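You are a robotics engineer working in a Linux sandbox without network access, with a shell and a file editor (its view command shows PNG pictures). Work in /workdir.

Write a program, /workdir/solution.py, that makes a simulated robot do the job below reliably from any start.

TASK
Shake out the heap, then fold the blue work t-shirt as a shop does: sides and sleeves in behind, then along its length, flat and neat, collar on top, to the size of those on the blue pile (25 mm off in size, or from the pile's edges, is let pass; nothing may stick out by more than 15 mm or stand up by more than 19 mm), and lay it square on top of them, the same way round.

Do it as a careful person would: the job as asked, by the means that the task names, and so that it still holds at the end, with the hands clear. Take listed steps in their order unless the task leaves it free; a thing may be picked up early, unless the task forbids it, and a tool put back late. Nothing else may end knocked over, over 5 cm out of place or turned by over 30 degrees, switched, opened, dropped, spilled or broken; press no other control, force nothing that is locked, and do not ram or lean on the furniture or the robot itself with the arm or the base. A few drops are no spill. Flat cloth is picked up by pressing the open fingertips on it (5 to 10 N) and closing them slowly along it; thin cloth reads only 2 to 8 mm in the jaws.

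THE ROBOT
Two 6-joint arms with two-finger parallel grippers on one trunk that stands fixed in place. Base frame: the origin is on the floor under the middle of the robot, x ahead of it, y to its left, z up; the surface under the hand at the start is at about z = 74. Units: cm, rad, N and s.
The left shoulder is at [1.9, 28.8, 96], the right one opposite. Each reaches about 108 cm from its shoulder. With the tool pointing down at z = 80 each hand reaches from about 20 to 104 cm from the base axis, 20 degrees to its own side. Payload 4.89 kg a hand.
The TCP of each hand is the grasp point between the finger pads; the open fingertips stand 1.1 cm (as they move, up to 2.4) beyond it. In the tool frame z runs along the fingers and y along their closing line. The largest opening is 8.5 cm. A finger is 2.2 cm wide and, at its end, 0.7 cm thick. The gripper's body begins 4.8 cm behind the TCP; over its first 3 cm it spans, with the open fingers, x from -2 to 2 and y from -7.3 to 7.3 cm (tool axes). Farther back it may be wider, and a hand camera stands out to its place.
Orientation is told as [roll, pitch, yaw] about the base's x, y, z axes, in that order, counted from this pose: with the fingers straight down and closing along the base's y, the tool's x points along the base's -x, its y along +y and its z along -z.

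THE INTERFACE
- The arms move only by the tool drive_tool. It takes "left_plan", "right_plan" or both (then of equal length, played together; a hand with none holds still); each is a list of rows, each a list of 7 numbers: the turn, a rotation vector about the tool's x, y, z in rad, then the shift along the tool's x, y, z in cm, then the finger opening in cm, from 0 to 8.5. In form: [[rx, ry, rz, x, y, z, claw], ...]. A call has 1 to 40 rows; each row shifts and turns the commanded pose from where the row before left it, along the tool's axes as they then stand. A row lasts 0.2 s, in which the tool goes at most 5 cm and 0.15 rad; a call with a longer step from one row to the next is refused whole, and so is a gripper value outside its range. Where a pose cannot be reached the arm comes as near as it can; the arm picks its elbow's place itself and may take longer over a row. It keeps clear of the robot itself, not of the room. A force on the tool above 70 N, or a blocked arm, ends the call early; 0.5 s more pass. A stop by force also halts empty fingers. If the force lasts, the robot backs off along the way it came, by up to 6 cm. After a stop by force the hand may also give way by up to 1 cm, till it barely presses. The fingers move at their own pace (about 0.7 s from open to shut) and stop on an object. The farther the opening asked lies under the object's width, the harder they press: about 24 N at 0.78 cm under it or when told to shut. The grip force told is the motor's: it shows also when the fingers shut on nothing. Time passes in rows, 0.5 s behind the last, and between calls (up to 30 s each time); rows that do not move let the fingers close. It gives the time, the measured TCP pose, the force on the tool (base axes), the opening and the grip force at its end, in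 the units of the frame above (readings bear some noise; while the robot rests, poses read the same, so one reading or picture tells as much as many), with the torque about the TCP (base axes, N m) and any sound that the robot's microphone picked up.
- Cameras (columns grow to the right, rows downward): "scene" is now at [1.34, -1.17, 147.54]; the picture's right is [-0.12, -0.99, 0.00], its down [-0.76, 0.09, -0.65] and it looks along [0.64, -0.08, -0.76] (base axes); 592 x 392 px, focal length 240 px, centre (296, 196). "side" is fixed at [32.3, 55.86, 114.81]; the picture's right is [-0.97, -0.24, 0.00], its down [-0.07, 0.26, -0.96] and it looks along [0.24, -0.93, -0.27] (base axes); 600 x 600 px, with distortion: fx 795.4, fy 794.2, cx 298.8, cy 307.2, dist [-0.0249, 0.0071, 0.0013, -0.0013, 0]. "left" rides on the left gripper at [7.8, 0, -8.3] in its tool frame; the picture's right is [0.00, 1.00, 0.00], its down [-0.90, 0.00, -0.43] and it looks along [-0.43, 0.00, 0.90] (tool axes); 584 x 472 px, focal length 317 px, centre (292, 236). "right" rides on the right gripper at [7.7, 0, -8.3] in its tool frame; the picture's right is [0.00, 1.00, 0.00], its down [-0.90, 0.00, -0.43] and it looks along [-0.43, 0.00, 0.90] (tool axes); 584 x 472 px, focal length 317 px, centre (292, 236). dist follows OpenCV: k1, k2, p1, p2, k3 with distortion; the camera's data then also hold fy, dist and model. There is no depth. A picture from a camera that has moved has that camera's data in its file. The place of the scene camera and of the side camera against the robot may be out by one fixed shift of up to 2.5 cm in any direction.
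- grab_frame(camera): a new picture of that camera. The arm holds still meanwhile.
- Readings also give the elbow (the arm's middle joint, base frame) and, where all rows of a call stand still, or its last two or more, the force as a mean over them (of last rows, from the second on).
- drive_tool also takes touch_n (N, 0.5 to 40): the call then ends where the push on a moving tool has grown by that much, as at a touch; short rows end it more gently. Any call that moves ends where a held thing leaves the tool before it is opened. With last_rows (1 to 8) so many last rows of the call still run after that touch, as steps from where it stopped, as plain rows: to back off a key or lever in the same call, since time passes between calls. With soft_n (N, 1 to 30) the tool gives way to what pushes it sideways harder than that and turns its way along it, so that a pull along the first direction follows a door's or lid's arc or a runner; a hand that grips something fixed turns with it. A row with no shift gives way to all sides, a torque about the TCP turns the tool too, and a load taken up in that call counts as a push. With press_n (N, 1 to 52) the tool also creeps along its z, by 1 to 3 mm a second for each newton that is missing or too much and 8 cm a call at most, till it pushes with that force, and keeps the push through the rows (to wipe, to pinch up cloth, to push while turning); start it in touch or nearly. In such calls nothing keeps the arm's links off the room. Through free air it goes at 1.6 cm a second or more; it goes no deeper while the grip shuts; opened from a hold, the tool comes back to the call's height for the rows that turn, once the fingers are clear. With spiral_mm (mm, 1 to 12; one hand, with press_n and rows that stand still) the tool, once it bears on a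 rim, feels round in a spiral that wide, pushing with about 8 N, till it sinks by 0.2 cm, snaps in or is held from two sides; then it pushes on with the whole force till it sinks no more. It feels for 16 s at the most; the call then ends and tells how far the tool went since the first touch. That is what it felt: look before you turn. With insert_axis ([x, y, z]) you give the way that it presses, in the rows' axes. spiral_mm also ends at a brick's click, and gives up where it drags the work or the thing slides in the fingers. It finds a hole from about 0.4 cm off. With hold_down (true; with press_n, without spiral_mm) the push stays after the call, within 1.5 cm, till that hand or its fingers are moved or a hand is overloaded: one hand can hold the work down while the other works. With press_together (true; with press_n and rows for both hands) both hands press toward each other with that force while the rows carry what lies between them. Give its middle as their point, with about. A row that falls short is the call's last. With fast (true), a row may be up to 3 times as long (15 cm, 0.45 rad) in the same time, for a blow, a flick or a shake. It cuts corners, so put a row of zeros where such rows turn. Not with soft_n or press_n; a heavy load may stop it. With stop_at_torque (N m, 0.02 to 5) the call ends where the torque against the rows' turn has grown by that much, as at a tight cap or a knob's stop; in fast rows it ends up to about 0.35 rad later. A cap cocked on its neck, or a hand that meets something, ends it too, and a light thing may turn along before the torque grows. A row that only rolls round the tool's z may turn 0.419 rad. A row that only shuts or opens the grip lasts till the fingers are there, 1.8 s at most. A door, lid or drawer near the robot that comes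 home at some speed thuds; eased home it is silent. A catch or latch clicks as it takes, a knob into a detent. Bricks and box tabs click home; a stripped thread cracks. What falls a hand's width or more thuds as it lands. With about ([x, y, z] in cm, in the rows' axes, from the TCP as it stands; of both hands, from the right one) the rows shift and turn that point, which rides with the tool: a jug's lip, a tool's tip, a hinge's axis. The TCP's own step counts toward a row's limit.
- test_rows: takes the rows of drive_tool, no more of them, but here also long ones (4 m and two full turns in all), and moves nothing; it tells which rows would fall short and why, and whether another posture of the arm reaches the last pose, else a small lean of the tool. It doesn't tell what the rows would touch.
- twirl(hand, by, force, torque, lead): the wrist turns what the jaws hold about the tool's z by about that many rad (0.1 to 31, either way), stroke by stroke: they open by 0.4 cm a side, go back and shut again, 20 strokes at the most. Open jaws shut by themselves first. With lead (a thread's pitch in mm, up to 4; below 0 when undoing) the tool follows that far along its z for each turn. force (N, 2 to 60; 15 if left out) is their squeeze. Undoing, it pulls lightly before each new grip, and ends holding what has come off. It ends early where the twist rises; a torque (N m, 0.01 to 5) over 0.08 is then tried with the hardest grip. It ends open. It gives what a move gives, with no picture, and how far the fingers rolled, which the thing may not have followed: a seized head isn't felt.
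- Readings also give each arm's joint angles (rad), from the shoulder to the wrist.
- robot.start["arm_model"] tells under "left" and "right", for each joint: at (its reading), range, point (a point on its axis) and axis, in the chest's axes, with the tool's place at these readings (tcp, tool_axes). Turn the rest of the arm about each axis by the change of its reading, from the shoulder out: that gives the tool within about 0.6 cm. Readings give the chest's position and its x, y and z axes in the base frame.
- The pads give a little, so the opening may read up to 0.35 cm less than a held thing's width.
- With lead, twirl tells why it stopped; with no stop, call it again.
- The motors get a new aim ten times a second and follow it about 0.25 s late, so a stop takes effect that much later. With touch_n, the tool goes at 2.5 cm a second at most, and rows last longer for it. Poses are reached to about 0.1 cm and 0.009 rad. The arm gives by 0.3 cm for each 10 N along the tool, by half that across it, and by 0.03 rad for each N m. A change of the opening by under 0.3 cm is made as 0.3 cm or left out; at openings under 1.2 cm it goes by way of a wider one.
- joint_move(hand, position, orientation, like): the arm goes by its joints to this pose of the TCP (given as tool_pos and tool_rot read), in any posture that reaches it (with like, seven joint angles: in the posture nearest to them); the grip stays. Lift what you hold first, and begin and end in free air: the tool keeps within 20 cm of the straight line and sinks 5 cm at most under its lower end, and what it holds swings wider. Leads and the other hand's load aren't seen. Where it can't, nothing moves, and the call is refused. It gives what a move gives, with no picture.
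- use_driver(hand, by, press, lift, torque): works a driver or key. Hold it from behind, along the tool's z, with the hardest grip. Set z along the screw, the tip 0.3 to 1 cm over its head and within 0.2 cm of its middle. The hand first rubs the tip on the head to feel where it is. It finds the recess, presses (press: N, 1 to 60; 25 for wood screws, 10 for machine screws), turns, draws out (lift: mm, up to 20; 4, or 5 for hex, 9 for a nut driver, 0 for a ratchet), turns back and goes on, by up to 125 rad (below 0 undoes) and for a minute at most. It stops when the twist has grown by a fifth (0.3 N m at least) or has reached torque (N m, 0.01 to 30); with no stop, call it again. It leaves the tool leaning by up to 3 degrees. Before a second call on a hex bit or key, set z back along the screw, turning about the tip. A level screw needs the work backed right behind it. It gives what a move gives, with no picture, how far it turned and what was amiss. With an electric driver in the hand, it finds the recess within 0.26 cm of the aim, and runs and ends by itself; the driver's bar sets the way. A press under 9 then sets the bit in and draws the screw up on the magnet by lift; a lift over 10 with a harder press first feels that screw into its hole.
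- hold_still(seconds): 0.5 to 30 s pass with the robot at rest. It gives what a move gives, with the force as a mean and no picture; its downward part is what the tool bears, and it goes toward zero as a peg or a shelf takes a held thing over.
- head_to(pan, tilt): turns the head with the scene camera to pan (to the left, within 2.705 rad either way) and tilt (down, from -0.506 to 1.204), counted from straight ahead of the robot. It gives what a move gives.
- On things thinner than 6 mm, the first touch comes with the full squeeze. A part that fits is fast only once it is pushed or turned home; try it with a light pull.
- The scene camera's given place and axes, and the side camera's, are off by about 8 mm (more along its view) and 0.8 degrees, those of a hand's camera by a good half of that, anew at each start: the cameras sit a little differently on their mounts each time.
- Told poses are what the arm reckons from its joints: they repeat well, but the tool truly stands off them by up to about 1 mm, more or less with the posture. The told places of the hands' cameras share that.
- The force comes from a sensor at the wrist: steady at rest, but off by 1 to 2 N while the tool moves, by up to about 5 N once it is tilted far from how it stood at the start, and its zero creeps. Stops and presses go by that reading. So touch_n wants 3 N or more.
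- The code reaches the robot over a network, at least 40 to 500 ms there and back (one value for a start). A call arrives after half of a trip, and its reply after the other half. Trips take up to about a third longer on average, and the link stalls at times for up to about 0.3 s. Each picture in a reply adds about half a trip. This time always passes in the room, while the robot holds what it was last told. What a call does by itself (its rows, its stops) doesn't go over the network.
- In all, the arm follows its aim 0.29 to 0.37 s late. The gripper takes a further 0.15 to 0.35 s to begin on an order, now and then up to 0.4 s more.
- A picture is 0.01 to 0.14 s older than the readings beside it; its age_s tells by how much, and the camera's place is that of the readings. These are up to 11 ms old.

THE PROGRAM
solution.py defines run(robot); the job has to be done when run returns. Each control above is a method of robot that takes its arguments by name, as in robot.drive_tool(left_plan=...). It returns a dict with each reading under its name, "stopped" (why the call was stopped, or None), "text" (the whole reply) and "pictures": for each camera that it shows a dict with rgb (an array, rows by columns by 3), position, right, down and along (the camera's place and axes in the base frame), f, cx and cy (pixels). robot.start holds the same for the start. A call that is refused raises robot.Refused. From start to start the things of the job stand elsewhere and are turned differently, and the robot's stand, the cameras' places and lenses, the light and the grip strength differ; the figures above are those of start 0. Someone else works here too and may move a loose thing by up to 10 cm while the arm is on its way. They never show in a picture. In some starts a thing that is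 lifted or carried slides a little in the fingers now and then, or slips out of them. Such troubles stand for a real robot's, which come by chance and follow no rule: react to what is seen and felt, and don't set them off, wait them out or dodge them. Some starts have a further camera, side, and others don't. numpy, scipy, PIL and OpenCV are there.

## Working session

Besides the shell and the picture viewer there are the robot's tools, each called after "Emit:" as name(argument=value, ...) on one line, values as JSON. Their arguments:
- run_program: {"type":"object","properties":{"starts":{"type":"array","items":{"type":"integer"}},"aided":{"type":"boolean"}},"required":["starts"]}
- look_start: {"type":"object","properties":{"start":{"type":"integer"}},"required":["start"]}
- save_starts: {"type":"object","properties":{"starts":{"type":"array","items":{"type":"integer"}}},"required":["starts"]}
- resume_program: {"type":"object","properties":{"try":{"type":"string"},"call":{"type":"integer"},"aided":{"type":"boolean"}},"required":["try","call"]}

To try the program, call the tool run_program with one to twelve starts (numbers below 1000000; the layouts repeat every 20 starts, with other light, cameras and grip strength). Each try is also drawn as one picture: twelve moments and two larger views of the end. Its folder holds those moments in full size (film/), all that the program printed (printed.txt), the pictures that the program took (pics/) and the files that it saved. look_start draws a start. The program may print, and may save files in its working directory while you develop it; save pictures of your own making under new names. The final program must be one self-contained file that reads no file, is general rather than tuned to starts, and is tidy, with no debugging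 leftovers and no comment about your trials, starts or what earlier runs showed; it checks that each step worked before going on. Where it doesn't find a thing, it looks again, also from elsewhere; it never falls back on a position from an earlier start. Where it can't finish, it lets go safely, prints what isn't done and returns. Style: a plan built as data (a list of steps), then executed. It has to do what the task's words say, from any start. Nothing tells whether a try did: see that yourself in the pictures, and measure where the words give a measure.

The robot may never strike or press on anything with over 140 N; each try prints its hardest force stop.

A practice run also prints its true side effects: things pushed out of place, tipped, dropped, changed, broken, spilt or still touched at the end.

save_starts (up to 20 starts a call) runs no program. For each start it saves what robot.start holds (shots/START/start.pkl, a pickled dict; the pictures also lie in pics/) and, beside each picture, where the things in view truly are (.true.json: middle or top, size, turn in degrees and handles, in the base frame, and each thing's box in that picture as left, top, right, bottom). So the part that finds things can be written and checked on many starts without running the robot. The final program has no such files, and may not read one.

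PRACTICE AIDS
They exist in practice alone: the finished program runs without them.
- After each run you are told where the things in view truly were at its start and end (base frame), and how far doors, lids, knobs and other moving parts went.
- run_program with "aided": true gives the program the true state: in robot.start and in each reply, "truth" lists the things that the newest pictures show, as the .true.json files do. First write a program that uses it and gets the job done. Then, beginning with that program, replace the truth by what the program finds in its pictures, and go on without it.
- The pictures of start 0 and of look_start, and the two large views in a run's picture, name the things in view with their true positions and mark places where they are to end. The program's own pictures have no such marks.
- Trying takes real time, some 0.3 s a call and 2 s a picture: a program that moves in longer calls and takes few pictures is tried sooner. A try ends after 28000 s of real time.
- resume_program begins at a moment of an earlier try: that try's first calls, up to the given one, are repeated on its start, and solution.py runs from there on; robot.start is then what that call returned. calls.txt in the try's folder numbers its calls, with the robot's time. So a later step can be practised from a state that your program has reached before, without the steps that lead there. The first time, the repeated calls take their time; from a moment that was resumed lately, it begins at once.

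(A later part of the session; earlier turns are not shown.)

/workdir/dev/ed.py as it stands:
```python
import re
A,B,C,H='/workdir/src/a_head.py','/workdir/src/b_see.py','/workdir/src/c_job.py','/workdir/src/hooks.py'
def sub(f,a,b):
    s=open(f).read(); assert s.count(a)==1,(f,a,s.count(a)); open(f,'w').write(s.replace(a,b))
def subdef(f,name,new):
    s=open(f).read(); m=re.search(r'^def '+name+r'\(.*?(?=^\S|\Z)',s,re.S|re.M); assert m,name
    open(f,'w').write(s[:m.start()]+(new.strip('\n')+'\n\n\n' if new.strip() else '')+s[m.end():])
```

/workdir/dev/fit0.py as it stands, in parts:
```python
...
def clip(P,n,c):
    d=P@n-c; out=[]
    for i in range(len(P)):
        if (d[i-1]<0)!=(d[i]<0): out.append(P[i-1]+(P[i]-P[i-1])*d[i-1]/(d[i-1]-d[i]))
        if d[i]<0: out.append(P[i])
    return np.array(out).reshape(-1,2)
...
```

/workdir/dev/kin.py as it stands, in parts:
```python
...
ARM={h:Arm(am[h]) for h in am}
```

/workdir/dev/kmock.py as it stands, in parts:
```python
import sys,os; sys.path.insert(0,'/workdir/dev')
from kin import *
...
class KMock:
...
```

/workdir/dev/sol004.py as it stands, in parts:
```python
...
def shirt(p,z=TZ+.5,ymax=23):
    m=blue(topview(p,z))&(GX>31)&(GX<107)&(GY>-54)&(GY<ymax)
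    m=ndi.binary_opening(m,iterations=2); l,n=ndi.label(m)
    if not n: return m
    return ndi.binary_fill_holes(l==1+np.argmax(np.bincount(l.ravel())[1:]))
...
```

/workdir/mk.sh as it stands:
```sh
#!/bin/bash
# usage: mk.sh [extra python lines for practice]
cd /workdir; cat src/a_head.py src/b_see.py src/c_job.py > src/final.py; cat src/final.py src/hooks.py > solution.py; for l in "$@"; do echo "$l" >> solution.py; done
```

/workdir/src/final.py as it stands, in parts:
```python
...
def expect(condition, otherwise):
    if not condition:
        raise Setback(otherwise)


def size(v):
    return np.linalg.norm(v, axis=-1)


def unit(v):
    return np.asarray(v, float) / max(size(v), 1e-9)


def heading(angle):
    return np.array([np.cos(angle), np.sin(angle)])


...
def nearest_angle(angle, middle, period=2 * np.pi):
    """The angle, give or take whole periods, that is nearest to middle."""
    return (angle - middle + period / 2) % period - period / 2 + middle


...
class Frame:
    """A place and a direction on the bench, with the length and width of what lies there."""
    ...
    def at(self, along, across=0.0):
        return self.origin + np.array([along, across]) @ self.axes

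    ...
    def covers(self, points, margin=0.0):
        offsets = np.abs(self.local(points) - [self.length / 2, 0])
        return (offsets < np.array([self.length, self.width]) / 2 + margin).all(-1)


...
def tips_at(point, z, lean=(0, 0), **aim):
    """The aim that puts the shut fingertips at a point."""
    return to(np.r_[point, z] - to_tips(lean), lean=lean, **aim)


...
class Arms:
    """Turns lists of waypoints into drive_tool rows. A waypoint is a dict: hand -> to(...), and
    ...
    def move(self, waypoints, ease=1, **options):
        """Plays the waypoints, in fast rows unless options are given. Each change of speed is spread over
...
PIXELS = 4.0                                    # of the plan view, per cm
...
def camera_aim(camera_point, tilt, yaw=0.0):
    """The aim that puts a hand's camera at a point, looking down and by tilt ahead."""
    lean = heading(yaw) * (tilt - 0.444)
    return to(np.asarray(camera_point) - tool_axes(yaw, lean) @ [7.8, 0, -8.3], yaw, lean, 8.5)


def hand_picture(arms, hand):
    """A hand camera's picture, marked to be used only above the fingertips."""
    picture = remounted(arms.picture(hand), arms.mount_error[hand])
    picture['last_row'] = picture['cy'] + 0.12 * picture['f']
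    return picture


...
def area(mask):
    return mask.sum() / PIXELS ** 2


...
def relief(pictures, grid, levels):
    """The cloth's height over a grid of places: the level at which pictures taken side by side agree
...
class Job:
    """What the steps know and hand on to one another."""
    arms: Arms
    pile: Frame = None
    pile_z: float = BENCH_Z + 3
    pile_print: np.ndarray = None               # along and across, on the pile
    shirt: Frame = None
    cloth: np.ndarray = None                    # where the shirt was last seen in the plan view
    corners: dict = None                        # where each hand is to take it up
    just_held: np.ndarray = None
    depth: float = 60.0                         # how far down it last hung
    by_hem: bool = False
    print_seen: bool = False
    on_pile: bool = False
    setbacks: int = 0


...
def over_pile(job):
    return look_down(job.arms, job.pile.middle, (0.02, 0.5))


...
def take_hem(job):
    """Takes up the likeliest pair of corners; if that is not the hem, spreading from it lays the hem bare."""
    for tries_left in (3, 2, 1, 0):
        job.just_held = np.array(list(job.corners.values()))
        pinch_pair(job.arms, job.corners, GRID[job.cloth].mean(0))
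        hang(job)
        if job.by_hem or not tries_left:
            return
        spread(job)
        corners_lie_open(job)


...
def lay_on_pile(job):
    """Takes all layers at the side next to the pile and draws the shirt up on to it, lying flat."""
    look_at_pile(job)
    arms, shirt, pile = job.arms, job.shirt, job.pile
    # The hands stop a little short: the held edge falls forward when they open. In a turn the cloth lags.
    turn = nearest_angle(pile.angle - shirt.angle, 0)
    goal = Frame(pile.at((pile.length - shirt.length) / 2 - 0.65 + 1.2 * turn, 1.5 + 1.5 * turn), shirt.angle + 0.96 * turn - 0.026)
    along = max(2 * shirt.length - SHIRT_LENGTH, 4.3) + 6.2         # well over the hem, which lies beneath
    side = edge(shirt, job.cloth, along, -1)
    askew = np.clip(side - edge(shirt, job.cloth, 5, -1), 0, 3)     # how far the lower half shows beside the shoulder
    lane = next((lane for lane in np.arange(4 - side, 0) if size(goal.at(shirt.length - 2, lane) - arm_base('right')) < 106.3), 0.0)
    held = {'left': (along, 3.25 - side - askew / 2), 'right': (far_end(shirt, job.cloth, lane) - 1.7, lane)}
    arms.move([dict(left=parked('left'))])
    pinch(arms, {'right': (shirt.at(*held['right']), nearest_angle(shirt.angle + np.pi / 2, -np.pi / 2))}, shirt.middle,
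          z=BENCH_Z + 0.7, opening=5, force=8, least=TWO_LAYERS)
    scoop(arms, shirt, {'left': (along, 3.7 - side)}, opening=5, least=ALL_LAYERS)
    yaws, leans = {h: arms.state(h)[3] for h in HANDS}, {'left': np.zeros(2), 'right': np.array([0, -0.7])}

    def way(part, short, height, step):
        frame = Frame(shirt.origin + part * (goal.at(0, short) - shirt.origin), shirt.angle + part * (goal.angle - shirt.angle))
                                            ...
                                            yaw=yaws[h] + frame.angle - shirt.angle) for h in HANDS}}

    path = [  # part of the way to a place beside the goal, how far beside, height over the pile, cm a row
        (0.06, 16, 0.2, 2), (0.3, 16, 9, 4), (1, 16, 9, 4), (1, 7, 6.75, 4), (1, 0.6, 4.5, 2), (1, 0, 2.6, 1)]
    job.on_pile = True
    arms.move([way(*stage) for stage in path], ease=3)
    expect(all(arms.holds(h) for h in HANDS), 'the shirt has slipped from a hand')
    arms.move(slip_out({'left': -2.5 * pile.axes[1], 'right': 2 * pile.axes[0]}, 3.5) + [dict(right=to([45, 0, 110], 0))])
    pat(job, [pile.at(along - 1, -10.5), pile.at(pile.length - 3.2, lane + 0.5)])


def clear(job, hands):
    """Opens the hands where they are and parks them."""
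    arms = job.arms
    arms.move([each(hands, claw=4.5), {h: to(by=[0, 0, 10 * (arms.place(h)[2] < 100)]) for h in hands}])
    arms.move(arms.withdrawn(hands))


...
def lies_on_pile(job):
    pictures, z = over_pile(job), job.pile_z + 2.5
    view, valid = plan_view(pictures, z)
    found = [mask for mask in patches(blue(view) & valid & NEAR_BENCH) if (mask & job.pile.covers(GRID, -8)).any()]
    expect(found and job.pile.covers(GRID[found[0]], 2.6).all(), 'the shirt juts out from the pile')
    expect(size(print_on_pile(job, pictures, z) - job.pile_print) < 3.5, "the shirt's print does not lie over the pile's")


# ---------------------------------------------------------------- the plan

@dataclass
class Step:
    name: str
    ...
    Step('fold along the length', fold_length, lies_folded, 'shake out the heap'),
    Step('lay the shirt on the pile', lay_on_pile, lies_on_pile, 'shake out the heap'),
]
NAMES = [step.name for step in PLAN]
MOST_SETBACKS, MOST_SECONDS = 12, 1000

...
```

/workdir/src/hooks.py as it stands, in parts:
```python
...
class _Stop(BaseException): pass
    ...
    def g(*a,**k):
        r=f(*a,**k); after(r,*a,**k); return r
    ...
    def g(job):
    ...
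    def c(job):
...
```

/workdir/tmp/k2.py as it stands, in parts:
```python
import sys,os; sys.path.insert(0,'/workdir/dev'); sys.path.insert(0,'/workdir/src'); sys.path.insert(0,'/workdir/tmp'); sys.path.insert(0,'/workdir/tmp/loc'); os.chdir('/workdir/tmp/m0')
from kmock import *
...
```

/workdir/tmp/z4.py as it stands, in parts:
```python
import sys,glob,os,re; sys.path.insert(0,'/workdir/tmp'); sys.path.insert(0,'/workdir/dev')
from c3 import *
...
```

```bash
cd /workdir; sed -n 266,375p src/c_job.py; cat src/b_see.py
```

```text
            seen = collar_frame(mask, np.pi)[0]
            if known is None or (size(seen.middle - known.middle) < 22
                                 and max(abs(seen.length - known.length), abs(seen.width - known.width)) < 1.6):
                return seen
    return None


def over_pile(job):
    return look_down(job.arms, job.pile.middle, (0.02, 0.5))


def print_on_pile(job, pictures, z):
    """Where the print lies on the pile's top shirt, along and across."""
    view, valid = plan_view(pictures, z)
    spot = print_spot(view, valid & job.pile.covers(GRID, -4))
    expect(spot is not None, 'no print shows on top of the pile')
    return job.pile.local(spot)


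def look_at_pile(job):
    """Measures the pile anew; the last measure stands while the shirt lies on or against the pile."""
    if not job.on_pile:
        job.pile = see_pile(job, over_pile(job)) or job.pile


def calibrate(job):
    """Finds how the left hand's camera sits on its mount, from several views of the print on the pile."""
    pictures, spots = [], []
    for offset, tilt, yaw in (((0, 0, 46), 0.5, 0), ((0, 0, 46), 0.1, 0), ((0, -30, 46), 0.15, 0), ((0, -6, 24), 0.4, 0),
                              ((0, -6, 24), 0.1, -1.5), ((-12, -20, 44), -0.25, -1.5), ((6, -6, 44), 0.2, -2.6),
                              ((0, -4, 44), 0.3, -1.3)):
        job.arms.move([dict(left=camera_aim(np.r_[job.pile.middle, job.pile_z] + offset, tilt, yaw))])
        picture = job.arms.picture('left')
        picture['last_row'] = picture['cy'] + 0.2 * picture['f']
        view, valid = plan_view([picture], job.pile_z)
        spot = print_spot(view, valid & job.pile.covers(GRID, -4))
        if spot is not None and valid[size(GRID - spot) < 6.5].all():
            pictures.append(picture)
            spots.append(np.r_[spot, job.pile_z])

    def misfit(guess):
        errors = [project(remounted(p, guess), np.r_[guess[6:], job.pile_z]) - project(p, s) for p, s in zip(pictures, spots)]
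        return np.r_[np.ravel(errors) / 0.5, guess[:6] / [0.5, 0.5, 1.5, 0.008, 0.008, 0.008]]

    if len(pictures) >= 4:
        job.arms.mount_error['left'] = optimize.least_squares(misfit, np.r_[np.zeros(6), spots[0][:2]]).x[:6]


def highest_spot(job):
    """Where the shirt on the pile is highest, along and across, and how far it stands up there over the rest."""
    pile, pictures = job.pile, []
    for across in (-5, 3, 11):
        job.arms.move([dict(left=camera_aim([*pile.at(21, across), job.pile_z + 46], 0.28, nearest_angle(pile.angle, 0, np.pi)))])
        pictures.append(hand_picture(job.arms, 'left'))
    places = np.dstack(np.meshgrid(np.arange(-3, 40, 1 / PIXELS), np.arange(-18, 18, 1 / PIXELS), indexing='ij'))
    heights = relief(pictures, pile.origin + places @ pile.axes, job.pile_z + np.arange(0.6, 6.5, 0.1))
    if area(np.isfinite(heights)) < 300:
        return None, 0.0
    return places.reshape(-1, 2)[np.nanargmax(heights)], np.nanmax(heights) - np.nanmedian(heights)


def pat(job, spots, low=1.3):
    """Presses the open fingertips lightly on the shirt on the pile, to flatten what the jaws have raised."""
    yaw = nearest_angle(job.pile.angle + np.pi / 2, -np.pi / 2, np.pi)
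    job.arms.move([dict(left=tips_at(spot, job.pile_z + height, yaw=yaw, claw=6), step=step, rows=2)
                   for spot in spots for height, step in ((10, 11), (low, 3), (low, 3), (10, 4))])


# ---------------------------------------------------------------- the steps

def find_pile(job):
    arms, job.pile = job.arms, None
    arms.call('head_to', pan=0.0, tilt=0.8)
    for y in (40, 15, -15):
        job.pile = job.pile or see_pile(job, look_down(arms, (53, y)))
    expect(job.pile, 'the pile is not to be seen')
    arms.move([dict(left=tips_at(job.pile.middle, BENCH_Z + 11, yaw=0, claw=0))])
    expect(arms.move([dict(left=to(by=[0, 0, -10]), step=1)], touch_n=3), 'the top of the pile is not to be felt')
    job.pile_z = arms.place('left')[2] - FINGERTIP
    arms.move([dict(left=to(by=[0, 0, 10], claw=4))])
    calibrate(job)


def take_first_tip(job):
    """Pinches the shirt at a tip, another one after each setback, or off the pile. Returns which hand has it."""
    try:
        _, cloth = survey(job)
    except Setback:
        expect(job.on_pile, 'the shirt is not to be seen')
        pinch(job.arms, {'left': (job.pile.at(job.pile.length - 5), 0)}, job.pile.middle, z=job.pile_z + 0.7, opening=5)
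        return 'left'
    anchor = GRID[cloth].mean(0) + 25 * heading(2.4 * job.setbacks) * (job.setbacks > 0)
    hand = 'left' if farthest_tip(job, cloth, anchor)[1] > 10 else 'right'
    if hand == 'right':
        job.arms.move([dict(left=parked('left'))])
    pinch_tip(job, hand, cloth, anchor)
    return hand


def shake_out(job):
    """Goes from tip to lowest tip, hand to hand, till two far corners are held; then spreads the shirt."""
    arms, hand = job.arms, take_first_tip(job)
    for turn in range(4):
        trail(arms, hand)
        job.on_pile = False
        thin, anchor = arms.width(hand) < ONE_CORNER, arms.place(hand)[:2]
        _, cloth = shirt_in(job, [arms.picture('scene')])
        hand = OTHER[hand]
        pinch_tip(job, hand, cloth & (SIDE[hand] * (GRID[..., 1] - anchor[1]) > 17), anchor)
        if turn > 0 and thin:
# ---------------------------------------------------------------- seeing

PIXELS = 4.0                                    # of the plan view, per cm
CORNER = np.array([16.0, -64.0])                # base x, y of the plan view's first pixel
GRID = CORNER + np.stack(np.indices((392, 568)), -1) / PIXELS
NEAR_BENCH = (GRID > [BENCH_X[0] - 4, BENCH_Y[0] - 1]).all(-1) & (GRID < [BENCH_X[1] + 1, BENCH_Y[1]]).all(-1)
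RIB_PITCH = 1.24
SHIRT_LENGTH = 68.0
NECKLINE = np.array([(2.4, 0), (2.0, 4.0), (0.2, 7.9), (1.8, 9.7), (6.8, 21.0)])    # along, across


def project(picture, points):
    """The columns and rows at which a picture shows points in space."""
    rays = points - picture['position']
    scale = picture['f'] / np.maximum(rays @ picture['along'], 1e-3)
    return np.array([picture['cx'] + scale * (rays @ picture['right']), picture['cy'] + scale * (rays @ picture['down'])])


def resample(pictures, points):
    """What the pictures show at a grid of points in space, blended, and where any of them shows it."""
    total, weights = np.zeros(points.shape), np.zeros(points.shape[:2])
    for picture in pictures:
        u, v = project(picture, points)
        rgb = np.ascontiguousarray(picture['rgb'])
        margin = np.min([u, rgb.shape[1] - 1 - u, v, picture.get('last_row', rgb.shape[0] - 1) - v], 0)
        weight = np.clip(margin / 25, 0, 1) ** 2
        total += weight[..., None] * cv2.remap(rgb, u.astype('f'), v.astype('f'), cv2.INTER_LINEAR)
        weights += weight
    return (total / np.maximum(weights, 1e-9)[..., None]).astype('f'), weights > 0


def plan_view(pictures, z, every=1):
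    grid = GRID[::every, ::every]
    return resample(pictures, np.dstack([grid, np.full(grid.shape[:2], z)]))


def blueness(colours):
    return (colours[..., 2] - colours[..., 0]) / (colours[..., 2] + colours[..., 0] + 12)


def balanced(picture):
    """The picture with its colour cast taken out, so that the bench is grey."""
    view, valid = plan_view([picture], BENCH_Z, every=4)
    colours = view[valid & NEAR_BENCH[::4, ::4] & (np.abs(blueness(view) + 0.05) < 0.17)]
    if len(colours) < 50:
        return dict(picture)
    grey = np.median(colours[colours[:, 1] > 0.85 * np.percentile(colours[:, 1], 90)], 0)
    return {**picture, 'rgb': (picture['rgb'] * grey[1] / grey).astype('f')}


def remounted(picture, error):
    """The picture with its camera shifted and turned along its own right, down and along axes."""
    axes = np.array([picture['right'], picture['down'], picture['along']]).T
    right, down, along = (axes @ Rotation.from_rotvec(error[3:6]).as_matrix()).T
    return {**picture, 'position': picture['position'] + axes @ error[:3], 'right': right, 'down': down, 'along': along}


def camera_aim(camera_point, tilt, yaw=0.0):
    """The aim that puts a hand's camera at a point, looking down and by tilt ahead."""
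    lean = heading(yaw) * (tilt - 0.444)
    return to(np.asarray(camera_point) - tool_axes(yaw, lean) @ [7.8, 0, -8.3], yaw, lean, 8.5)


def hand_picture(arms, hand):
    """A hand camera's picture, marked to be used only above the fingertips."""
    picture = remounted(arms.picture(hand), arms.mount_error[hand])
    picture['last_row'] = picture['cy'] + 0.12 * picture['f']
    return picture


def look_down(arms, over, tilts=(0.19, 0.72)):
    """Pictures from the left hand's camera, high over a point, with the right hand out of the way."""
    pictures = []
    for tilt in tilts:
        arms.move([dict(left=camera_aim([*over, 126], tilt), right=parked('right'))])
        pictures.append(hand_picture(arms, 'left'))
    return pictures


def blue(view):
    view = cv2.GaussianBlur(view, (0, 0), 0.8)
    return (blueness(view) > 0.19) & (view[..., 1] < 150)


def patches(mask):
    """A mask's separate patches with their holes filled, the largest first."""
    labels, count = ndimage.label(ndimage.binary_opening(mask, iterations=2))
    areas = np.bincount(labels.ravel(), minlength=count + 1)[1:]
    return [ndimage.binary_fill_holes(labels == 1 + k) for k in np.argsort(-areas)[:4] if areas[k] > 40 * PIXELS ** 2]


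def depth_in(mask):
    """How many pixels inside a mask's outline each pixel lies; below 0 outside."""
    return ndimage.distance_transform_edt(mask) - ndimage.distance_transform_edt(~mask)


def area(mask):
    return mask.sum() / PIXELS ** 2


def polygon(mask, tolerance):
    """The corners of a mask's outline, counter-clockwise."""
    contours, _ = cv2.findContours(mask.astype('u1'), cv2.RETR_EXTERNAL, cv2.CHAIN_APPROX_NONE)
    corners = CORNER + cv2.approxPolyDP(max(contours, key=len), tolerance * PIXELS, True)[:, 0, ::-1] / PIXELS
    return corners if cv2.contourArea(corners.astype('f'), True) > 0 else corners[::-1]


def box_round(mask, angle=0.0, trim=0.6):
    """The snuggest rectangle round a mask, but for stray bits, lying roughly along angle."""
    points, boxes = GRID[mask][::3], []
    for turn in angle + np.radians(np.arange(-40, 40, 0.5)):
        box = Frame(np.zeros(2), turn)
        low, high = np.percentile(box.local(points), [trim, 100 - trim], axis=0)
        length, width = (high - low) / (1 - trim / 50)
        boxes.append(Frame(box.at(*(low + high) / 2 - [length / 2, 0]), turn, length, width))
    return min(boxes, key=lambda box: box.length * box.width)


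def fit_neck(mask, guess, half_width, turn):
    """Fits the line of collar and shoulders to a mask's outline. Returns its frame and mean misfit."""
    across = np.arange(-half_width, half_width + 0.1, 0.5)
    line = np.c_[np.interp(np.abs(across), NECKLINE[:, 1], NECKLINE[:, 0]), across]
    inside = depth_in(mask) / PIXELS

    def frame(shift):
        return Frame(guess.at(*shift[:2]), guess.angle + turn * shift[2])

    def misfit(shift):
        neck = frame(shift)
        return ndimage.map_coordinates(inside, ((neck.origin + line @ neck.axes - CORNER) * PIXELS).T, order=1)

    fits = [optimize.least_squares(misfit, [0, shift, 0], loss='soft_l1', f_scale=0.4, diff_step=1e-3, max_nfev=25)
            for shift in (-6, -3, 0.1, 3, 6)]
    best = min(fits, key=lambda fit: fit.cost)
    return frame(best.x), np.abs(best.fun).mean()


def collar_frame(mask, angle):
    """The frame of a shirt whose sides are folded in, from the collar along roughly angle; the collar's misfit."""
    box = box_round(mask, angle)
    neck, misfit = fit_neck(mask, Frame(box.at(-2), box.angle), box.width / 2 - 2, turn=0)
    start = box.local(neck.origin)[0]
    return Frame(box.at(start), box.angle, box.length - start, box.width), misfit


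def print_spot(view, mask):
    """The middle of the orange print within a mask, if it shows there."""
    orange = np.clip(cv2.GaussianBlur(view[..., 0] - view[..., 1], (0, 0), 1) - 5, 0, None) * mask
    return (GRID * orange[..., None]).sum((0, 1)) / orange.sum() if area(orange > 0) > 5 else None


def rib_directions(view, mask):
    """The knit's ribs run from collar to hem. Gives their direction, doubled, as a complex number up to 1."""
    def smooth(image, cm):
        return cv2.GaussianBlur(image.astype('f'), (0, 0), cm * PIXELS)

    inner = ndimage.binary_erosion(mask & blue(view), iterations=2)
    grey = np.log(view.sum(2) + 30)
    grey = np.clip(grey - smooth(grey * inner, 0.6) / (smooth(inner, 0.6) + 1e-3), -0.03, 0.03) * inner
    places, total, weights = np.stack(np.indices(mask.shape), -1) / PIXELS, 0, 1e-30
    for angle in np.radians(np.arange(0, 180, 10)):
        phase = (places @ left_of(heading(angle))).astype('f') * (2 * np.pi / RIB_PITCH)
        weight = (smooth(grey * np.cos(phase), 1.5) ** 2 + smooth(grey * np.sin(phase), 1.5) ** 2).astype(float) ** 2
        total, weights = total + weight * np.exp(2j * angle), weights + weight
    return total / weights * inner


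def knit(picture):
    """The picture with only the cloth's fine pattern left in it."""
    cloth = ndimage.binary_erosion(ndimage.binary_fill_holes(blue(picture['rgb'])), iterations=2)
    grey = ndimage.gaussian_filter(np.log(picture['rgb'].sum(2) + 30.0), 0.8)
    grey -= ndimage.gaussian_filter(grey * cloth, 2.5) / (ndimage.gaussian_filter(1.0 * cloth, 2.5) + 1e-6)
    return {**picture, 'rgb': np.dstack([np.clip(grey, -0.02, 0.02) * cloth] * 3).astype('f')}


def relief(pictures, grid, levels):
    """The cloth's height over a grid of places: the level at which pictures taken side by side agree
    on its pattern. Not a number where they do not."""
    patterns, agreement = [knit(picture) for picture in pictures], []
    for z in levels:
        views = np.array([resample([pattern], np.insert(grid, 2, z, axis=2))[0][..., 0] for pattern in patterns])
        shared, total = (ndimage.gaussian_filter(power, 0.8 * PIXELS) for power in (views.mean(0) ** 2, (views ** 2).mean(0)))
        agreement.append(shared / (total + 1e-5))
    best = np.max(agreement, 0)
    sure = ndimage.binary_opening((best > 0.6) & (best > np.mean(agreement, 0) + 0.25), iterations=2)
    return np.where(sure, ndimage.grey_opening(levels[np.argmax(agreement, 0)] * sure, 4), np.nan)


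def bite_at(mask, corner, depth=1.4):
    """Where to pinch a corner of the cloth."""
    cloth = GRID[mask]
    near = cloth[size(cloth - corner) < size(cloth - corner).min() + 6]
    close = near[size(near - corner) < size(near - corner).min() + 2.5]
    tip = close[np.argmax(close @ (corner - near.mean(0)))]
    return tip + depth * unit(near[size(near - tip) < 4].mean(0) - tip)


def corner_pairs(view, mask, just_held):
    """Pairs of outline corners, best first, by how likely they are the hem's ends or the two sleeves:
    sharp corners on a line across the ribs, best of all with a straight edge of the hem's length between."""
    cloth, ribs = GRID[mask], rib_directions(view, mask)[mask]
    corners = polygon(mask, 1.3)
    sharpness = [1 - (size(cloth - corner) < 6).sum() / (np.pi * (6 * PIXELS) ** 2 / 2) for corner in corners]
    pairs = []
    for i, j in combinations([k for k, sharp in enumerate(sharpness) if sharp > 0.22], 2):
        ends = corners[[i, j]]
        length = size(ends[1] - ends[0])
        chord = Frame(ends[0], angle_of(ends[1] - ends[0]), length, 12)
        band = chord.covers(cloth)
        if length < 30 or band.sum() < 3 * length * PIXELS ** 2:
            continue
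        crossing = -(ribs[band] * np.exp(-2j * chord.angle)).real.sum() / max(np.count_nonzero(ribs[band]), 1)
        bulge = min(np.abs(chord.local(part)[:, 1]).max() for part in (corners[i:j + 1], np.r_[corners[j:], corners[:i + 1]]))
        hem = (crossing > 0.35) * np.clip(2 - bulge / 3, 0, 1) * np.clip(1.3 - abs(length - 47) / 12, 0, 1)
        again = just_held is not None and size(ends[:, None] - just_held[None]).min(1).max() < 12
        pairs.append((crossing + hem + min(sharpness[i], 0.5) + min(sharpness[j], 0.5) + length / 200 - 2 * again, ends))
    return sorted(pairs, key=lambda pair: -pair[0])


def edge(frame, mask, along, side):
    """How far out from the middle line the cloth reaches, on one side."""
    local = frame.local(GRID[mask])
    across = np.sort(side * local[np.abs(local[:, 0] - along) < 1, 1])
    return across[-4] if len(across) > 8 else 0.0


def far_end(frame, mask, across, half_width=1.5):
    """How far along the cloth reaches, in one lane."""
    local = frame.local(GRID[mask])
    along = np.sort(local[np.abs(local[:, 1] - across) < half_width, 0])
    return along[-int(4 * half_width)] if len(along) > 8 * half_width else 0.0


def crease(frame, mask, side):
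    """How far out a side's crease lies at the chest and toward the hem; not a number where it does not show."""
    parts = [np.array([edge(frame, mask, along, side) for along in range(*part, 2)]) for part in ((13, 34), (45, 58))]
    return np.array([np.median(out[out > 9]) if np.count_nonzero(out > 9) > 2 else np.nan for out in parts])
```

```bash
cd /workdir; cat src/a_head.py
```

```text
"""Shakes out a heaped t-shirt, folds it to the size of the pile beside it and lays it on that pile.

Lengths are in cm and angles in rad, in the robot's base frame. On a shirt, "along" counts from the
collar's points toward the hem and "across" from the middle line.
"""
from dataclasses import dataclass
from functools import partial
from itertools import combinations
from typing import Callable

import cv2
import numpy as np
from numpy.lib.stride_tricks import sliding_window_view
from scipy import ndimage, optimize
from scipy.spatial.transform import Rotation

HANDS = ('left', 'right')
SIDE = {'left': 1, 'right': -1}
OTHER = {'left': 'right', 'right': 'left'}
BENCH_Z = 74.0
BENCH_X = (33.0, 108.0)
BENCH_Y = (-54.0, 70.0)
FINGERTIP = 2.4                                 # beyond the TCP, with the jaws shut
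EMPTY = 0.12                                    # shut jaws that read less hold nothing


class Setback(Exception):
    """A step has not come off; the message says what was seen or felt."""


def expect(condition, otherwise):
    if not condition:
        raise Setback(otherwise)


def size(v):
    return np.linalg.norm(v, axis=-1)


def unit(v):
    return np.asarray(v, float) / max(size(v), 1e-9)


def heading(angle):
    return np.array([np.cos(angle), np.sin(angle)])


def angle_of(v):
    return float(np.arctan2(v[1], v[0]))


def left_of(v):
    return np.array([-v[1], v[0]])


def nearest_angle(angle, middle, period=2 * np.pi):
    """The angle, give or take whole periods, that is nearest to middle."""
    return (angle - middle + period / 2) % period - period / 2 + middle


@dataclass
class Frame:
    """A place and a direction on the bench, with the length and width of what lies there."""
    origin: np.ndarray
    angle: float
    length: float = 0.0
    width: float = 0.0

    @property
    def axes(self):
        return np.array([heading(self.angle), left_of(heading(self.angle))])

    @property
    def middle(self):
        return self.at(self.length / 2)

    def at(self, along, across=0.0):
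        return self.origin + np.array([along, across]) @ self.axes

    def local(self, points):
        return (points - self.origin) @ self.axes.T

    def covers(self, points, margin=0.0):
        offsets = np.abs(self.local(points) - [self.length / 2, 0])
        return (offsets < np.array([self.length, self.width]) / 2 + margin).all(-1)


# ---------------------------------------------------------------- moving

DOWN = np.diag([-1.0, 1.0, -1.0])


def tool_axes(yaw, lean):
    """Tool axes for fingers turned by yaw, then tipped toward the horizontal vector lean."""
    return (Rotation.from_rotvec([lean[1], -lean[0], 0]) * Rotation.from_rotvec([0, 0, yaw])).as_matrix() @ DOWN


def arm_base(hand):
    return np.array([6.0, 42.0 * SIDE[hand]])


def arm_plane(hand, point, lean=(0, 0)):
    """The direction of the upright plane that an arm bends in, and how far out in it the wrist is."""
    wrist = np.asarray(point[:2]) - 24.2 * np.sin(size(lean)) * unit(lean) - arm_base(hand)
    aside = np.arcsin(min(13.3 / size(wrist), 1))
    return angle_of(wrist) + SIDE[hand] * aside, size(wrist) * np.cos(aside)


def stretch(hand, point, lean):
    """The distance from shoulder to wrist that a tool pose asks of an arm (81.7 cm is a straight arm)."""
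    tilt = size(lean)
    direction, radius = arm_plane(hand, point, lean)
    tipped = np.arctan2(np.sin(tilt) * unit(lean) @ heading(direction), np.cos(tilt))
    return np.hypot(radius - 10 * np.cos(tipped), point[2] - 96 + 24.2 * np.cos(tilt) - 10 * np.sin(tipped))


def lean_for(hand, point, wish=(0, 0)):
    """The lean nearest to wish that has a point in reach and keeps the wrist off the trunk and the walls."""
    out = np.asarray(point[:2]) - arm_base(hand)
    lean = np.array(wish, float)
    lean -= unit(out) * max(lean @ unit(out) - np.arcsin(np.clip((size(out) - 34) / 24.2, 0, 1)), 0)
    aside = point[1] * SIDE[hand] - (49 if hand == 'left' else 38)
    lean[1] = SIDE[hand] * max(lean[1] * SIDE[hand], min(aside / 22, 0.8))
    if stretch(hand, point, lean) <= 78.5:
        return lean
    leans = np.linspace(lean, unit(out) * 1.2, 41)
    return leans[np.argmin([max(stretch(hand, point, lean), 78.5) for lean in leans])]


def middle_yaw(hand, point, lean):
    """The yaw at which an arm's last joint is in the middle of its range."""
    tipped = Rotation.from_rotvec([lean[1], -lean[0], 0])
    normal = np.r_[left_of(heading(arm_plane(hand, point, lean)[0])), 0]
    return angle_of(np.cross(tipped.inv().apply(normal), [0, 0, 1]))


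def within_reach(hand, point):
    """The point, drawn toward the arm's base as far as it must be."""
    out = np.r_[unit(np.asarray(point[:2]) - arm_base(hand)), 0]
    for _ in range(3):
        point = point - out * max(stretch(hand, point, lean_for(hand, point)) - 80.8, 0)
    return point


def room_for(points):
    """How much room is left with each hand at its point on the bench; below 0 if they cannot both get there."""
    lines = []
    for h in HANDS:
        lean = lean_for(h, [*points[h], BENCH_Z + 3])
        lines.append(np.linspace(arm_base(h), points[h] - 24.2 * np.sin(size(lean)) * unit(lean), 25))
    apart = size(lines[0][:, None] - lines[1][None]).min()
    return min(apart - 17, *(107 - size(points[h] - arm_base(h)) for h in HANDS))


def to(point=None, yaw=None, lean=None, claw=None, by=None):
    """One hand's aim. What is left out stays; at a new point the tool stands upright if it can."""
    return dict(point=point, yaw=yaw, lean=lean, claw=claw, by=by)


def to_tips(lean):
    """The way from the TCP to the shut fingertips."""
    return FINGERTIP * tool_axes(0, lean)[:, 2]


def tips_at(point, z, lean=(0, 0), **aim):
    """The aim that puts the shut fingertips at a point."""
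    return to(np.r_[point, z] - to_tips(lean), lean=lean, **aim)


def parked(hand):
    return to([38, 46 if hand == 'left' else -38, 132], 0, claw=4)


def each(hands=HANDS, **aim):
    return {h: to(**aim) for h in hands}


class Arms:
    """Turns lists of waypoints into drive_tool rows. A waypoint is a dict: hand -> to(...), and
    optionally 'step' (cm a row) and 'rows' (at least so many)."""

    def __init__(self, robot):
        self.robot, self.reading = robot, robot.start
        self.half_turn = {h: 0.0 for h in HANDS}
        self.mount_error = {camera: np.zeros(6) for camera in (*HANDS, 'scene')}
        self._take_stock()

    def _take_stock(self):
        """Takes the jaws' aim and the wrists' winding from the readings, as after a call that was cut short."""
        self.claw = {h: 0.0 if self.width(h) < 1.2 else min(self.width(h), 8.5) for h in HANDS}
        self.yaw = {h: middle_yaw(h, self.place(h), self.lean(h)) for h in HANDS}

    def call(self, control, **arguments):
        reply = getattr(self.robot, control)(**arguments)
        if 'left_tool_pos' in reply:
            self.reading = reply
        return reply

    def picture(self, camera):
        return balanced(self.call('grab_frame', camera=camera)['pictures'][camera])

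    def place(self, hand):
        return np.array(self.reading[hand + '_tool_pos'], float)

    def axes(self, hand):
        return Rotation.from_euler('xyz', self.reading[hand + '_tool_rot']).as_matrix() @ DOWN

    def tip(self, hand):
        return self.place(hand) + FINGERTIP * self.axes(hand)[:, 2]

    def width(self, hand):
        return self.reading[hand + '_grip_width']

    def holds(self, hand):
        return self.claw[hand] == 0 and self.width(hand) > EMPTY

    def span(self):
        return size(self.place('left') - self.place('right'))

    def lean(self, hand):
        fingers = self.axes(hand)[:, 2]
        return unit(fingers[:2]) * np.arccos(np.clip(-fingers[2], -1, 1))

    def state(self, hand):
        """x, y, z, yaw, lean x, lean y, claw."""
        lean = self.lean(hand)
        upright = Rotation.from_rotvec([-lean[1], lean[0], 0]).as_matrix() @ self.axes(hand)
        return np.r_[self.place(hand), nearest_angle(angle_of(-upright[:2, 0]), self.yaw[hand]), lean, self.claw[hand]]

    def abreast(self, middle, z, span, angle=0.0, spin=np.pi / 2, inward=0.0, **way):
        """A waypoint for both hands, side by side across angle, with the fingers tipped inward. What they
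        pinch trails behind them at spin 0, hangs at a quarter turn and lies ahead of them at a half turn."""
        line = Frame(np.asarray(middle, float), angle)
        return {**way, **{h: tips_at(line.at(0, SIDE[h] * span / 2), z - FINGERTIP, -SIDE[h] * inward * line.axes[1],
                                     yaw=angle - SIDE[h] * spin + self.half_turn[h]) for h in HANDS}}

    @staticmethod
    def _aim(hand, state, aim):
        state = state.copy()
        if aim['point'] is not None:
            state[:3], state[4:6] = aim['point'], 0
        if aim['by'] is not None:
            state[:3] += aim['by']
        for key, where in (('yaw', 3), ('lean', slice(4, 6)), ('claw', 6)):
            if aim[key] is not None:
                state[where] = aim[key]
        if aim['point'] is not None or (aim['by'] is not None and size(aim['by']) > 1):
            wish, tips = state[4:6].copy(), state[:3] + to_tips(state[4:6])
            for _ in range(3):                  # a lean that has to change turns about the fingertips
                state[:3] = within_reach(hand, tips - to_tips(state[4:6]))
                state[4:6] = lean_for(hand, state[:3], wish)
            middle = middle_yaw(hand, state[:3], state[4:6])
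            state[3] = np.clip(state[3], middle - 2.95, middle + 2.95)
        return state

    def _rows(self, hand, track):
        point, axes, rows = self.place(hand), self.axes(hand), []
        for state in track:
            new = tool_axes(state[3], state[4:6])
            row = np.r_[Rotation.from_matrix(axes.T @ new).as_rotvec(), axes.T @ (state[:3] - point), state[6]]
            rows.append(row.tolist())
            point, axes = state[:3], new
        self.yaw[hand], self.claw[hand] = track[-1][3], float(track[-1][6])
        return rows

    def withdrawn(self, hands=HANDS):
        """Waypoints that draw the hands out from under the shelf, each to its own side, and park them."""
        out = {h: [min(68 - self.place(h)[0], 0), SIDE[h] * max(10 - SIDE[h] * self.place(h)[1], 0), 2] for h in hands}
        return [{h: to(by=out[h]) for h in hands}, {h: parked(h) for h in hands}]

    def move(self, waypoints, ease=1, **options):
        """Plays the waypoints, in fast rows unless options are given. Each change of speed is spread over
        ease rows, so that what hangs does not swing. Returns whether a touch ended it."""
        step, turn = (4.0, 0.12) if options else (11.0, 0.33)
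        hands = [h for h in HANDS if any(h in way for way in waypoints)]
        now = {h: self.state(h) for h in hands}
        track = {h: [now[h]] * (ease - 1) for h in hands}
        for way in waypoints:
            aim = {h: self._aim(h, now[h], way.get(h, to())) for h in hands}
            changes = np.array([aim[h] - now[h] for h in hands])
            count = max(way.get('rows', 1), *size(changes[:, :3]) / way.get('step', step), *size(changes[:, 3:6]) / turn)
            for h in hands:
                states = np.linspace(now[h], aim[h], int(np.ceil(count - 1e-6)) + 1)[1:]
                states[:, 6] = aim[h][6]
                track[h] += list(states)
            now = aim
        track = {h: sliding_window_view(track[h] + [now[h]] * (ease - 1), ease, axis=0).mean(-1) for h in hands}
        for first in range(0, len(track[hands[0]]), 40):
            part = {h: track[h][first:first + 40] for h in hands}
            plans = {h + '_plan': self._rows(h, part[h]) for h in hands}
            stopped = self.call('drive_tool', **plans, **(options or dict(fast=True)))['stopped']
            if stopped and 'touch_n' in options:
                return True
            if stopped or not (options or all(size(self.place(h) - part[h][-1][:3]) < 4 for h in hands)):
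                self._take_stock()
                raise Setback(stopped or 'a hand has fallen short of its aim')
        return False
```

```bash
cd /workdir; cat > tmp/e30.py <<'EOF'
import sys; sys.path.insert(0,'/workdir/dev')
from ed import *
sub(C,"/ 2 - 0.65 + 1.2 * turn","/ 2 - 0.4 + 1.2 * turn")
sub(C,"3.25 - side - askew / 2","3.35 - side - askew / 4")
sub(C,"    on_pile: bool = False\n","    on_pile: bool = False\n    rise: float = 0.0                           # how far its highest spot stands up over the rest\n")
subdef(C,'highest_spot','''
def highest_spot(job):
    """Where the shirt on the pile is highest, along and across, and how far it stands up there over the rest."""
    pile, yaw = job.pile, nearest_angle(job.pile.angle, 0, np.pi)
    places = np.dstack(np.meshgrid(np.arange(-3, 40, 1 / PIXELS), np.arange(-18, 18, 1 / PIXELS), indexing='ij'))
    for distance in (46, 38):
        pictures = []
        for across in (-5, 3, 11):
            job.arms.move([dict(left=camera_aim([*pile.at(21, across), job.pile_z + distance], 0.28, yaw))])
            pictures.append(hand_picture(job.arms, 'left'))
        heights = relief(pictures, pile.origin + places @ pile.axes, job.pile_z + np.arange(0.6, 6.5, 0.1))
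        if area(np.isfinite(heights)) > 300:
            return places.reshape(-1, 2)[np.nanargmax(heights)], np.nanmax(heights) - np.nanmedian(heights)
    print('The pictures do not show how high the shirt stands up.')
    return None, 0.0
''')
subdef(C,'pat','''
def on_top(job, spot, height, claw, **way):
    """A waypoint with the left fingertips at a height over a spot on the pile, along and across."""
    yaw = nearest_angle(job.pile.angle + np.pi / 2, -np.pi / 2, np.pi)
    return {**way, 'left': tips_at(job.pile.at(*spot), job.pile_z + height, yaw=yaw, claw=claw)}


def pat(job, spots, low):
    """Presses the open fingertips lightly on spots of the shirt on the pile."""
    job.arms.move([on_top(job, spot, height, 6, step=step, rows=2)
                   for spot in spots for height, step in ((10, 11), (low, 3), (low, 3), (10, 4))])


def press_down(job, spot):
    """Presses the shut fingertips on a high spot, and strokes it inward if it lies near the rim."""
    half = np.array([job.pile.length, job.pile.width]) / 2
    spot = np.clip(spot, [2, 0.75 - half[1]], [2 * half[0] - 0.8, half[1] - 0.75])
    inward = [half[0] + 2, 0] - spot
    end = spot + 1.3 * unit(inward) * (size(inward) > 11)
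    path = [  # spot, height over the pile, cm a row, least rows
        (spot, 10, 11, 6), (spot, 1.3, 2, 1), (spot, 1.3, 2, 3), (spot, 1.9, 2, 2), (end, 1.9, 2, 3), (end, 1.9, 2, 2), (end, 10, 4, 1)]
    job.arms.move([on_top(job, place, height, 0, step=step, rows=rows) for place, height, step, rows in path])
''')
sub(C,"    pat(job, [pile.at(along - 1, -10.5), pile.at(pile.length - 3.2, lane + 0.5)])\n",'''    pat(job, [(along - 1, -10.5), (pile.length - 3.2, lane + 0.5)], low=1.3)


def pat_flat(job):
    """Pats along both sides, then presses down whichever spot is highest till none stands up."""
    length, rim = job.pile.length, job.pile.width / 2 - 1.15
    places = [0.53 * length, length - 7.8, length - 4.5]
    pat(job, [(along, side * rim) for side in (-1, 1) for along in places[::-side]], low=0.8)
    for presses_left in range(5, -1, -1):
        spot, job.rise = highest_spot(job)
        if job.rise < 1.05 or not presses_left:
            return
        press_down(job, spot)
''')
sub(C,'''

# ---------------------------------------------------------------- the plan
''','''

def lies_flat_on_pile(job):
    expect(job.rise < 1.9, 'part of the shirt stands up')
    lies_on_pile(job)


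# ---------------------------------------------------------------- the plan
''')
sub(C,"lies_on_pile, 'shake out the heap'),\n","lies_on_pile, 'shake out the heap'),\n    Step('pat the shirt flat', pat_flat, lies_flat_on_pile, 'shake out the heap'),\n")
sub(C,"MOST_SETBACKS, MOST_SECONDS = 12, 1000","MOST_SETBACKS, MOST_SECONDS = 12, 750")
EOF
python tmp/e30.py && ./mk.sh && cat dev/kmock.py | head -80
cat > tmp/k3.py <<'EOF'
import sys,os; sys.path.insert(0,'/workdir/dev'); sys.path.insert(0,'/workdir/src'); sys.path.insert(0,'/workdir/tmp'); os.chdir('/workdir/tmp/m0')
from kmock import *
import final as S, lanes
S.look_at_pile=lambda job:0
class M(KMock):
    def rep(s,**k):
        o=KMock.rep(s,**k)
        for h in ARM: o[h+'_grip_width']=max(s.w[h],.8)
        return o
spots=[(146,20),(20,20),(20,125),(165,130),(90,70),(0,0),(171,143)]; c=[0]
def rel(p,g,l):
    c[0]+=1
    if c[0]%7==3: return np.full(g.shape[:2],np.nan)
    h=np.ones(g.shape[:2]); h[spots[c[0]%7]]=3; return h
S.relief=rel
for n,sh in [(19,(101.4,-3.2,180.8,37)),(3,(104,1.6,192,36)),(4,(104,-7,176,35)),(1,(98,2,193,38.5)),(7,(103,2,178,35))]:
    t=lanes.PILES[n]; a=np.radians(t[1]+270); cc=np.array(t[0][:2]); print('==',n,sh)
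    m=M(0,None); job=S.Job(S.Arms(m)); job.pile=S.Frame(cc-17.9*S.heading(a),a,35.8,27.5); job.pile_z=77.8
    job.shirt=S.Frame(np.array(sh[:2]),np.radians(sh[2]),sh[3],29); job.cloth=job.shirt.covers(S.GRID)
    S.hand_picture=lambda *a:0; S.over_pile(job)
    S.lay_on_pile(job); S.over_pile(job); t0=job.arms.reading['t']
    S.pat_flat(job); print(job.rise, job.arms.reading['t']-t0)
    S.over_pile(job); S.clear(job,S.HANDS)
EOF
time python tmp/k3.py; python -m pyflakes src/final.py
```

```text
import sys,os; sys.path.insert(0,'/workdir/dev')
from kin import *
import kin,pickle
def segd(a,b,c,d):
    t=np.linspace(0,1,9)[:,None]; return np.linalg.norm((a+t*(b-a))[:,None]-(c+t*(d-c))[None],axis=2).min()
def caps(h,q):
    x,Q,P,A=ARM[h].fk(q); o=A[1]*(1 if h=='left' else -1)
    return [(P[1],P[2]-o*13.2,6),(P[2],P[3],5),(P[3]+o*3,P[4],4.5),(P[4]+(P[4]-x+Q[:,2]*24.2)*.3,x-Q[:,2]*24.2,4.2),(x-Q[:,2]*27,x-Q[:,2]*9,4.2),(x-Q[:,2]*8,x,3),(x+Q@[7.8,0,-8.3],x+Q@[7.8,0,-8.3],2.5),(x+Q@[0,5,-6],x+Q@[0,-5,-6],2.3)],P
class KMock:
    class Refused(Exception): pass
    def __init__(s,n,pics):
        s.start=pickle.load(open(f'/workdir/shots/{n}/start.pkl','rb')); s.t=0; s.pics=pics; s.n=0
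        s.start['truth']=__import__('json').load(open(f'/workdir/shots/{n}/pics/000_scene.true.json'))['things']
        s.q={h:np.array(s.start[h+'_joint angles'])[[0,1,3,4,5,6]] for h in ARM}; s.w={h:8.5 for h in ARM}
    def rep(s,**k):
        s.n+=1; o=dict(t=round(s.t,1),stopped=None,text='',pictures={})
        for h in ARM:
            x,Q,_,_=ARM[h].fk(s.q[h]); o[h+'_tool_pos']=x.round(2).tolist(); o[h+'_tool_rot']=Rot.from_matrix(Q@R0.T).as_euler('xyz').tolist(); o[h+'_grip_width']=max(s.w[h],.35); o[h+'_wrist_force']=[0,0,0]
        return {**o,**k}
    def head_to(s,**k): s.t+=1.2; return s.rep()
    def hold_still(s,seconds): s.t+=seconds; return s.rep()
    def grab_frame(s,camera):
        d=s.pics(camera,s); return s.rep(pictures={camera:d['pic']},truth=d['truth'])
    def drive_tool(s,fast=False,**k):
        pl={h:k[h+'_plan'] for h in ARM if h+'_plan' in k}; cur={h:ARM[h].fk(s.q[h])[:2] for h in pl}; N=len(list(pl.values())[0]); assert N<=40; msgs={}
        for i in range(N):
            for h in pl:
                r=np.array(pl[h][i]); assert np.linalg.norm(r[:3])<=.15*(3 if fast else 1)+1e-6 and np.linalg.norm(r[3:6])<=5*(3 if fast else 1)+1e-6 and 0<=r[6]<=8.5,r
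                x,Q=cur[h]; cur[h]=(x+Q@r[3:6],Q@Rot.from_rotvec(r[:3]).as_matrix()); s.w[h]=r[6]
                q,e=ARM[h].ik(*cur[h],s.q[h]); dq=np.abs(q-s.q[h]).max(); s.q[h]=q
                if e>.4: msgs[h+' short']=(i,round(e,1),cur[h][0].round())
                if dq>.7: msgs[h+' jointstep']=(i,round(dq,2))
                if abs(np.sin(q[4]))<.2: msgs[h+' singular']=(i,)
            C={h:caps(h,s.q[h]) for h in ARM}
            if C['right'][1][3][1]<-52.5: msgs['right wall']=(i,C['right'][1][3].round())
            if C['left'][1][3][1]>61: msgs['left wall']=(i,C['left'][1][3].round())
            for h in ARM:
                for a,b_,r in C[h][0]:
                    for p in (a,b_):
                        if p[0]+r>83 and p[2]+r>131: msgs[h+' shelf']=(i,p.round())
            g=min((segd(a,b_,c,d)-r-r2,ia,ib) for ia,(a,b_,r) in enumerate(C['left'][0]) for ib,(c,d,r2) in enumerate(C['right'][0]))
            if g[0]<4 and g[0]<msgs.get('arms',(0,[9]))[1][0]: msgs['arms']=(i,np.round(g,1).tolist())
                
            if 'touch_n' in k and s.touch(s): break
        s.t+=N*.2+.7
        if msgs: print('call',s.n+1,[f.function for f in __import__('inspect').stack()[4:8]],msgs)
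        if 'touch_n' in k: return s.rep(stopped='touch')
        return s.rep()
== 19 (101.4, -3.2, 180.8, 37)
2.0 67.0
== 3 (104, 1.6, 192, 36)
2.0 67.0
== 4 (104, -7, 176, 35)
call 8 ['<module>'] {'arms': (2, [3.2, 3.0, 4.0])}
2.0 66.6
== 1 (98, 2, 193, 38.5)
call 8 ['<module>'] {'arms': (23, [3.1, 3.0, 4.0])}
call 9 ['<module>'] {'arms': (0, [3.1, 3.0, 4.0])}
2.0 66.8
== 7 (103, 2, 178, 35)
2.0 66.80000000000001
real	0m7.686s
user	0m7.648s
sys	0m0.128s
python3.13: No module named pyflakes
```

```bash
cd /workdir; cp src/c_job.py tmp/c_job_026.py; cp src/final.py solution.py; python - <<'EOF'
import ast,builtins,symtable
s=open('solution.py').read(); import importlib.util as u
sp=u.spec_from_file_location('s','solution.py'); m=u.module_from_spec(sp); sp.loader.exec_module(m)
used=set()
def walk(t):
    for y in t.get_symbols():
        if y.is_global() and y.is_referenced():
            used.add(y.get_name())
            if not hasattr(m,y.get_name()) and not hasattr(builtins,y.get_name()): print('UNDEFINED',y.get_name(),t.get_name())
    for c in t.get_children(): walk(c)
walk(symtable.symtable(s,'s','exec'))
print('unused',[n for n in vars(m) if n not in used and not n.startswith('__')])
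print(max(map(len,s.split('\n'))), 'truth' in s, 'open(' in s.replace('lie_open(',''))
EOF
rm -rf __pycache__
```

```text
UNDEFINED step top
unused ['run']
136 False False
```

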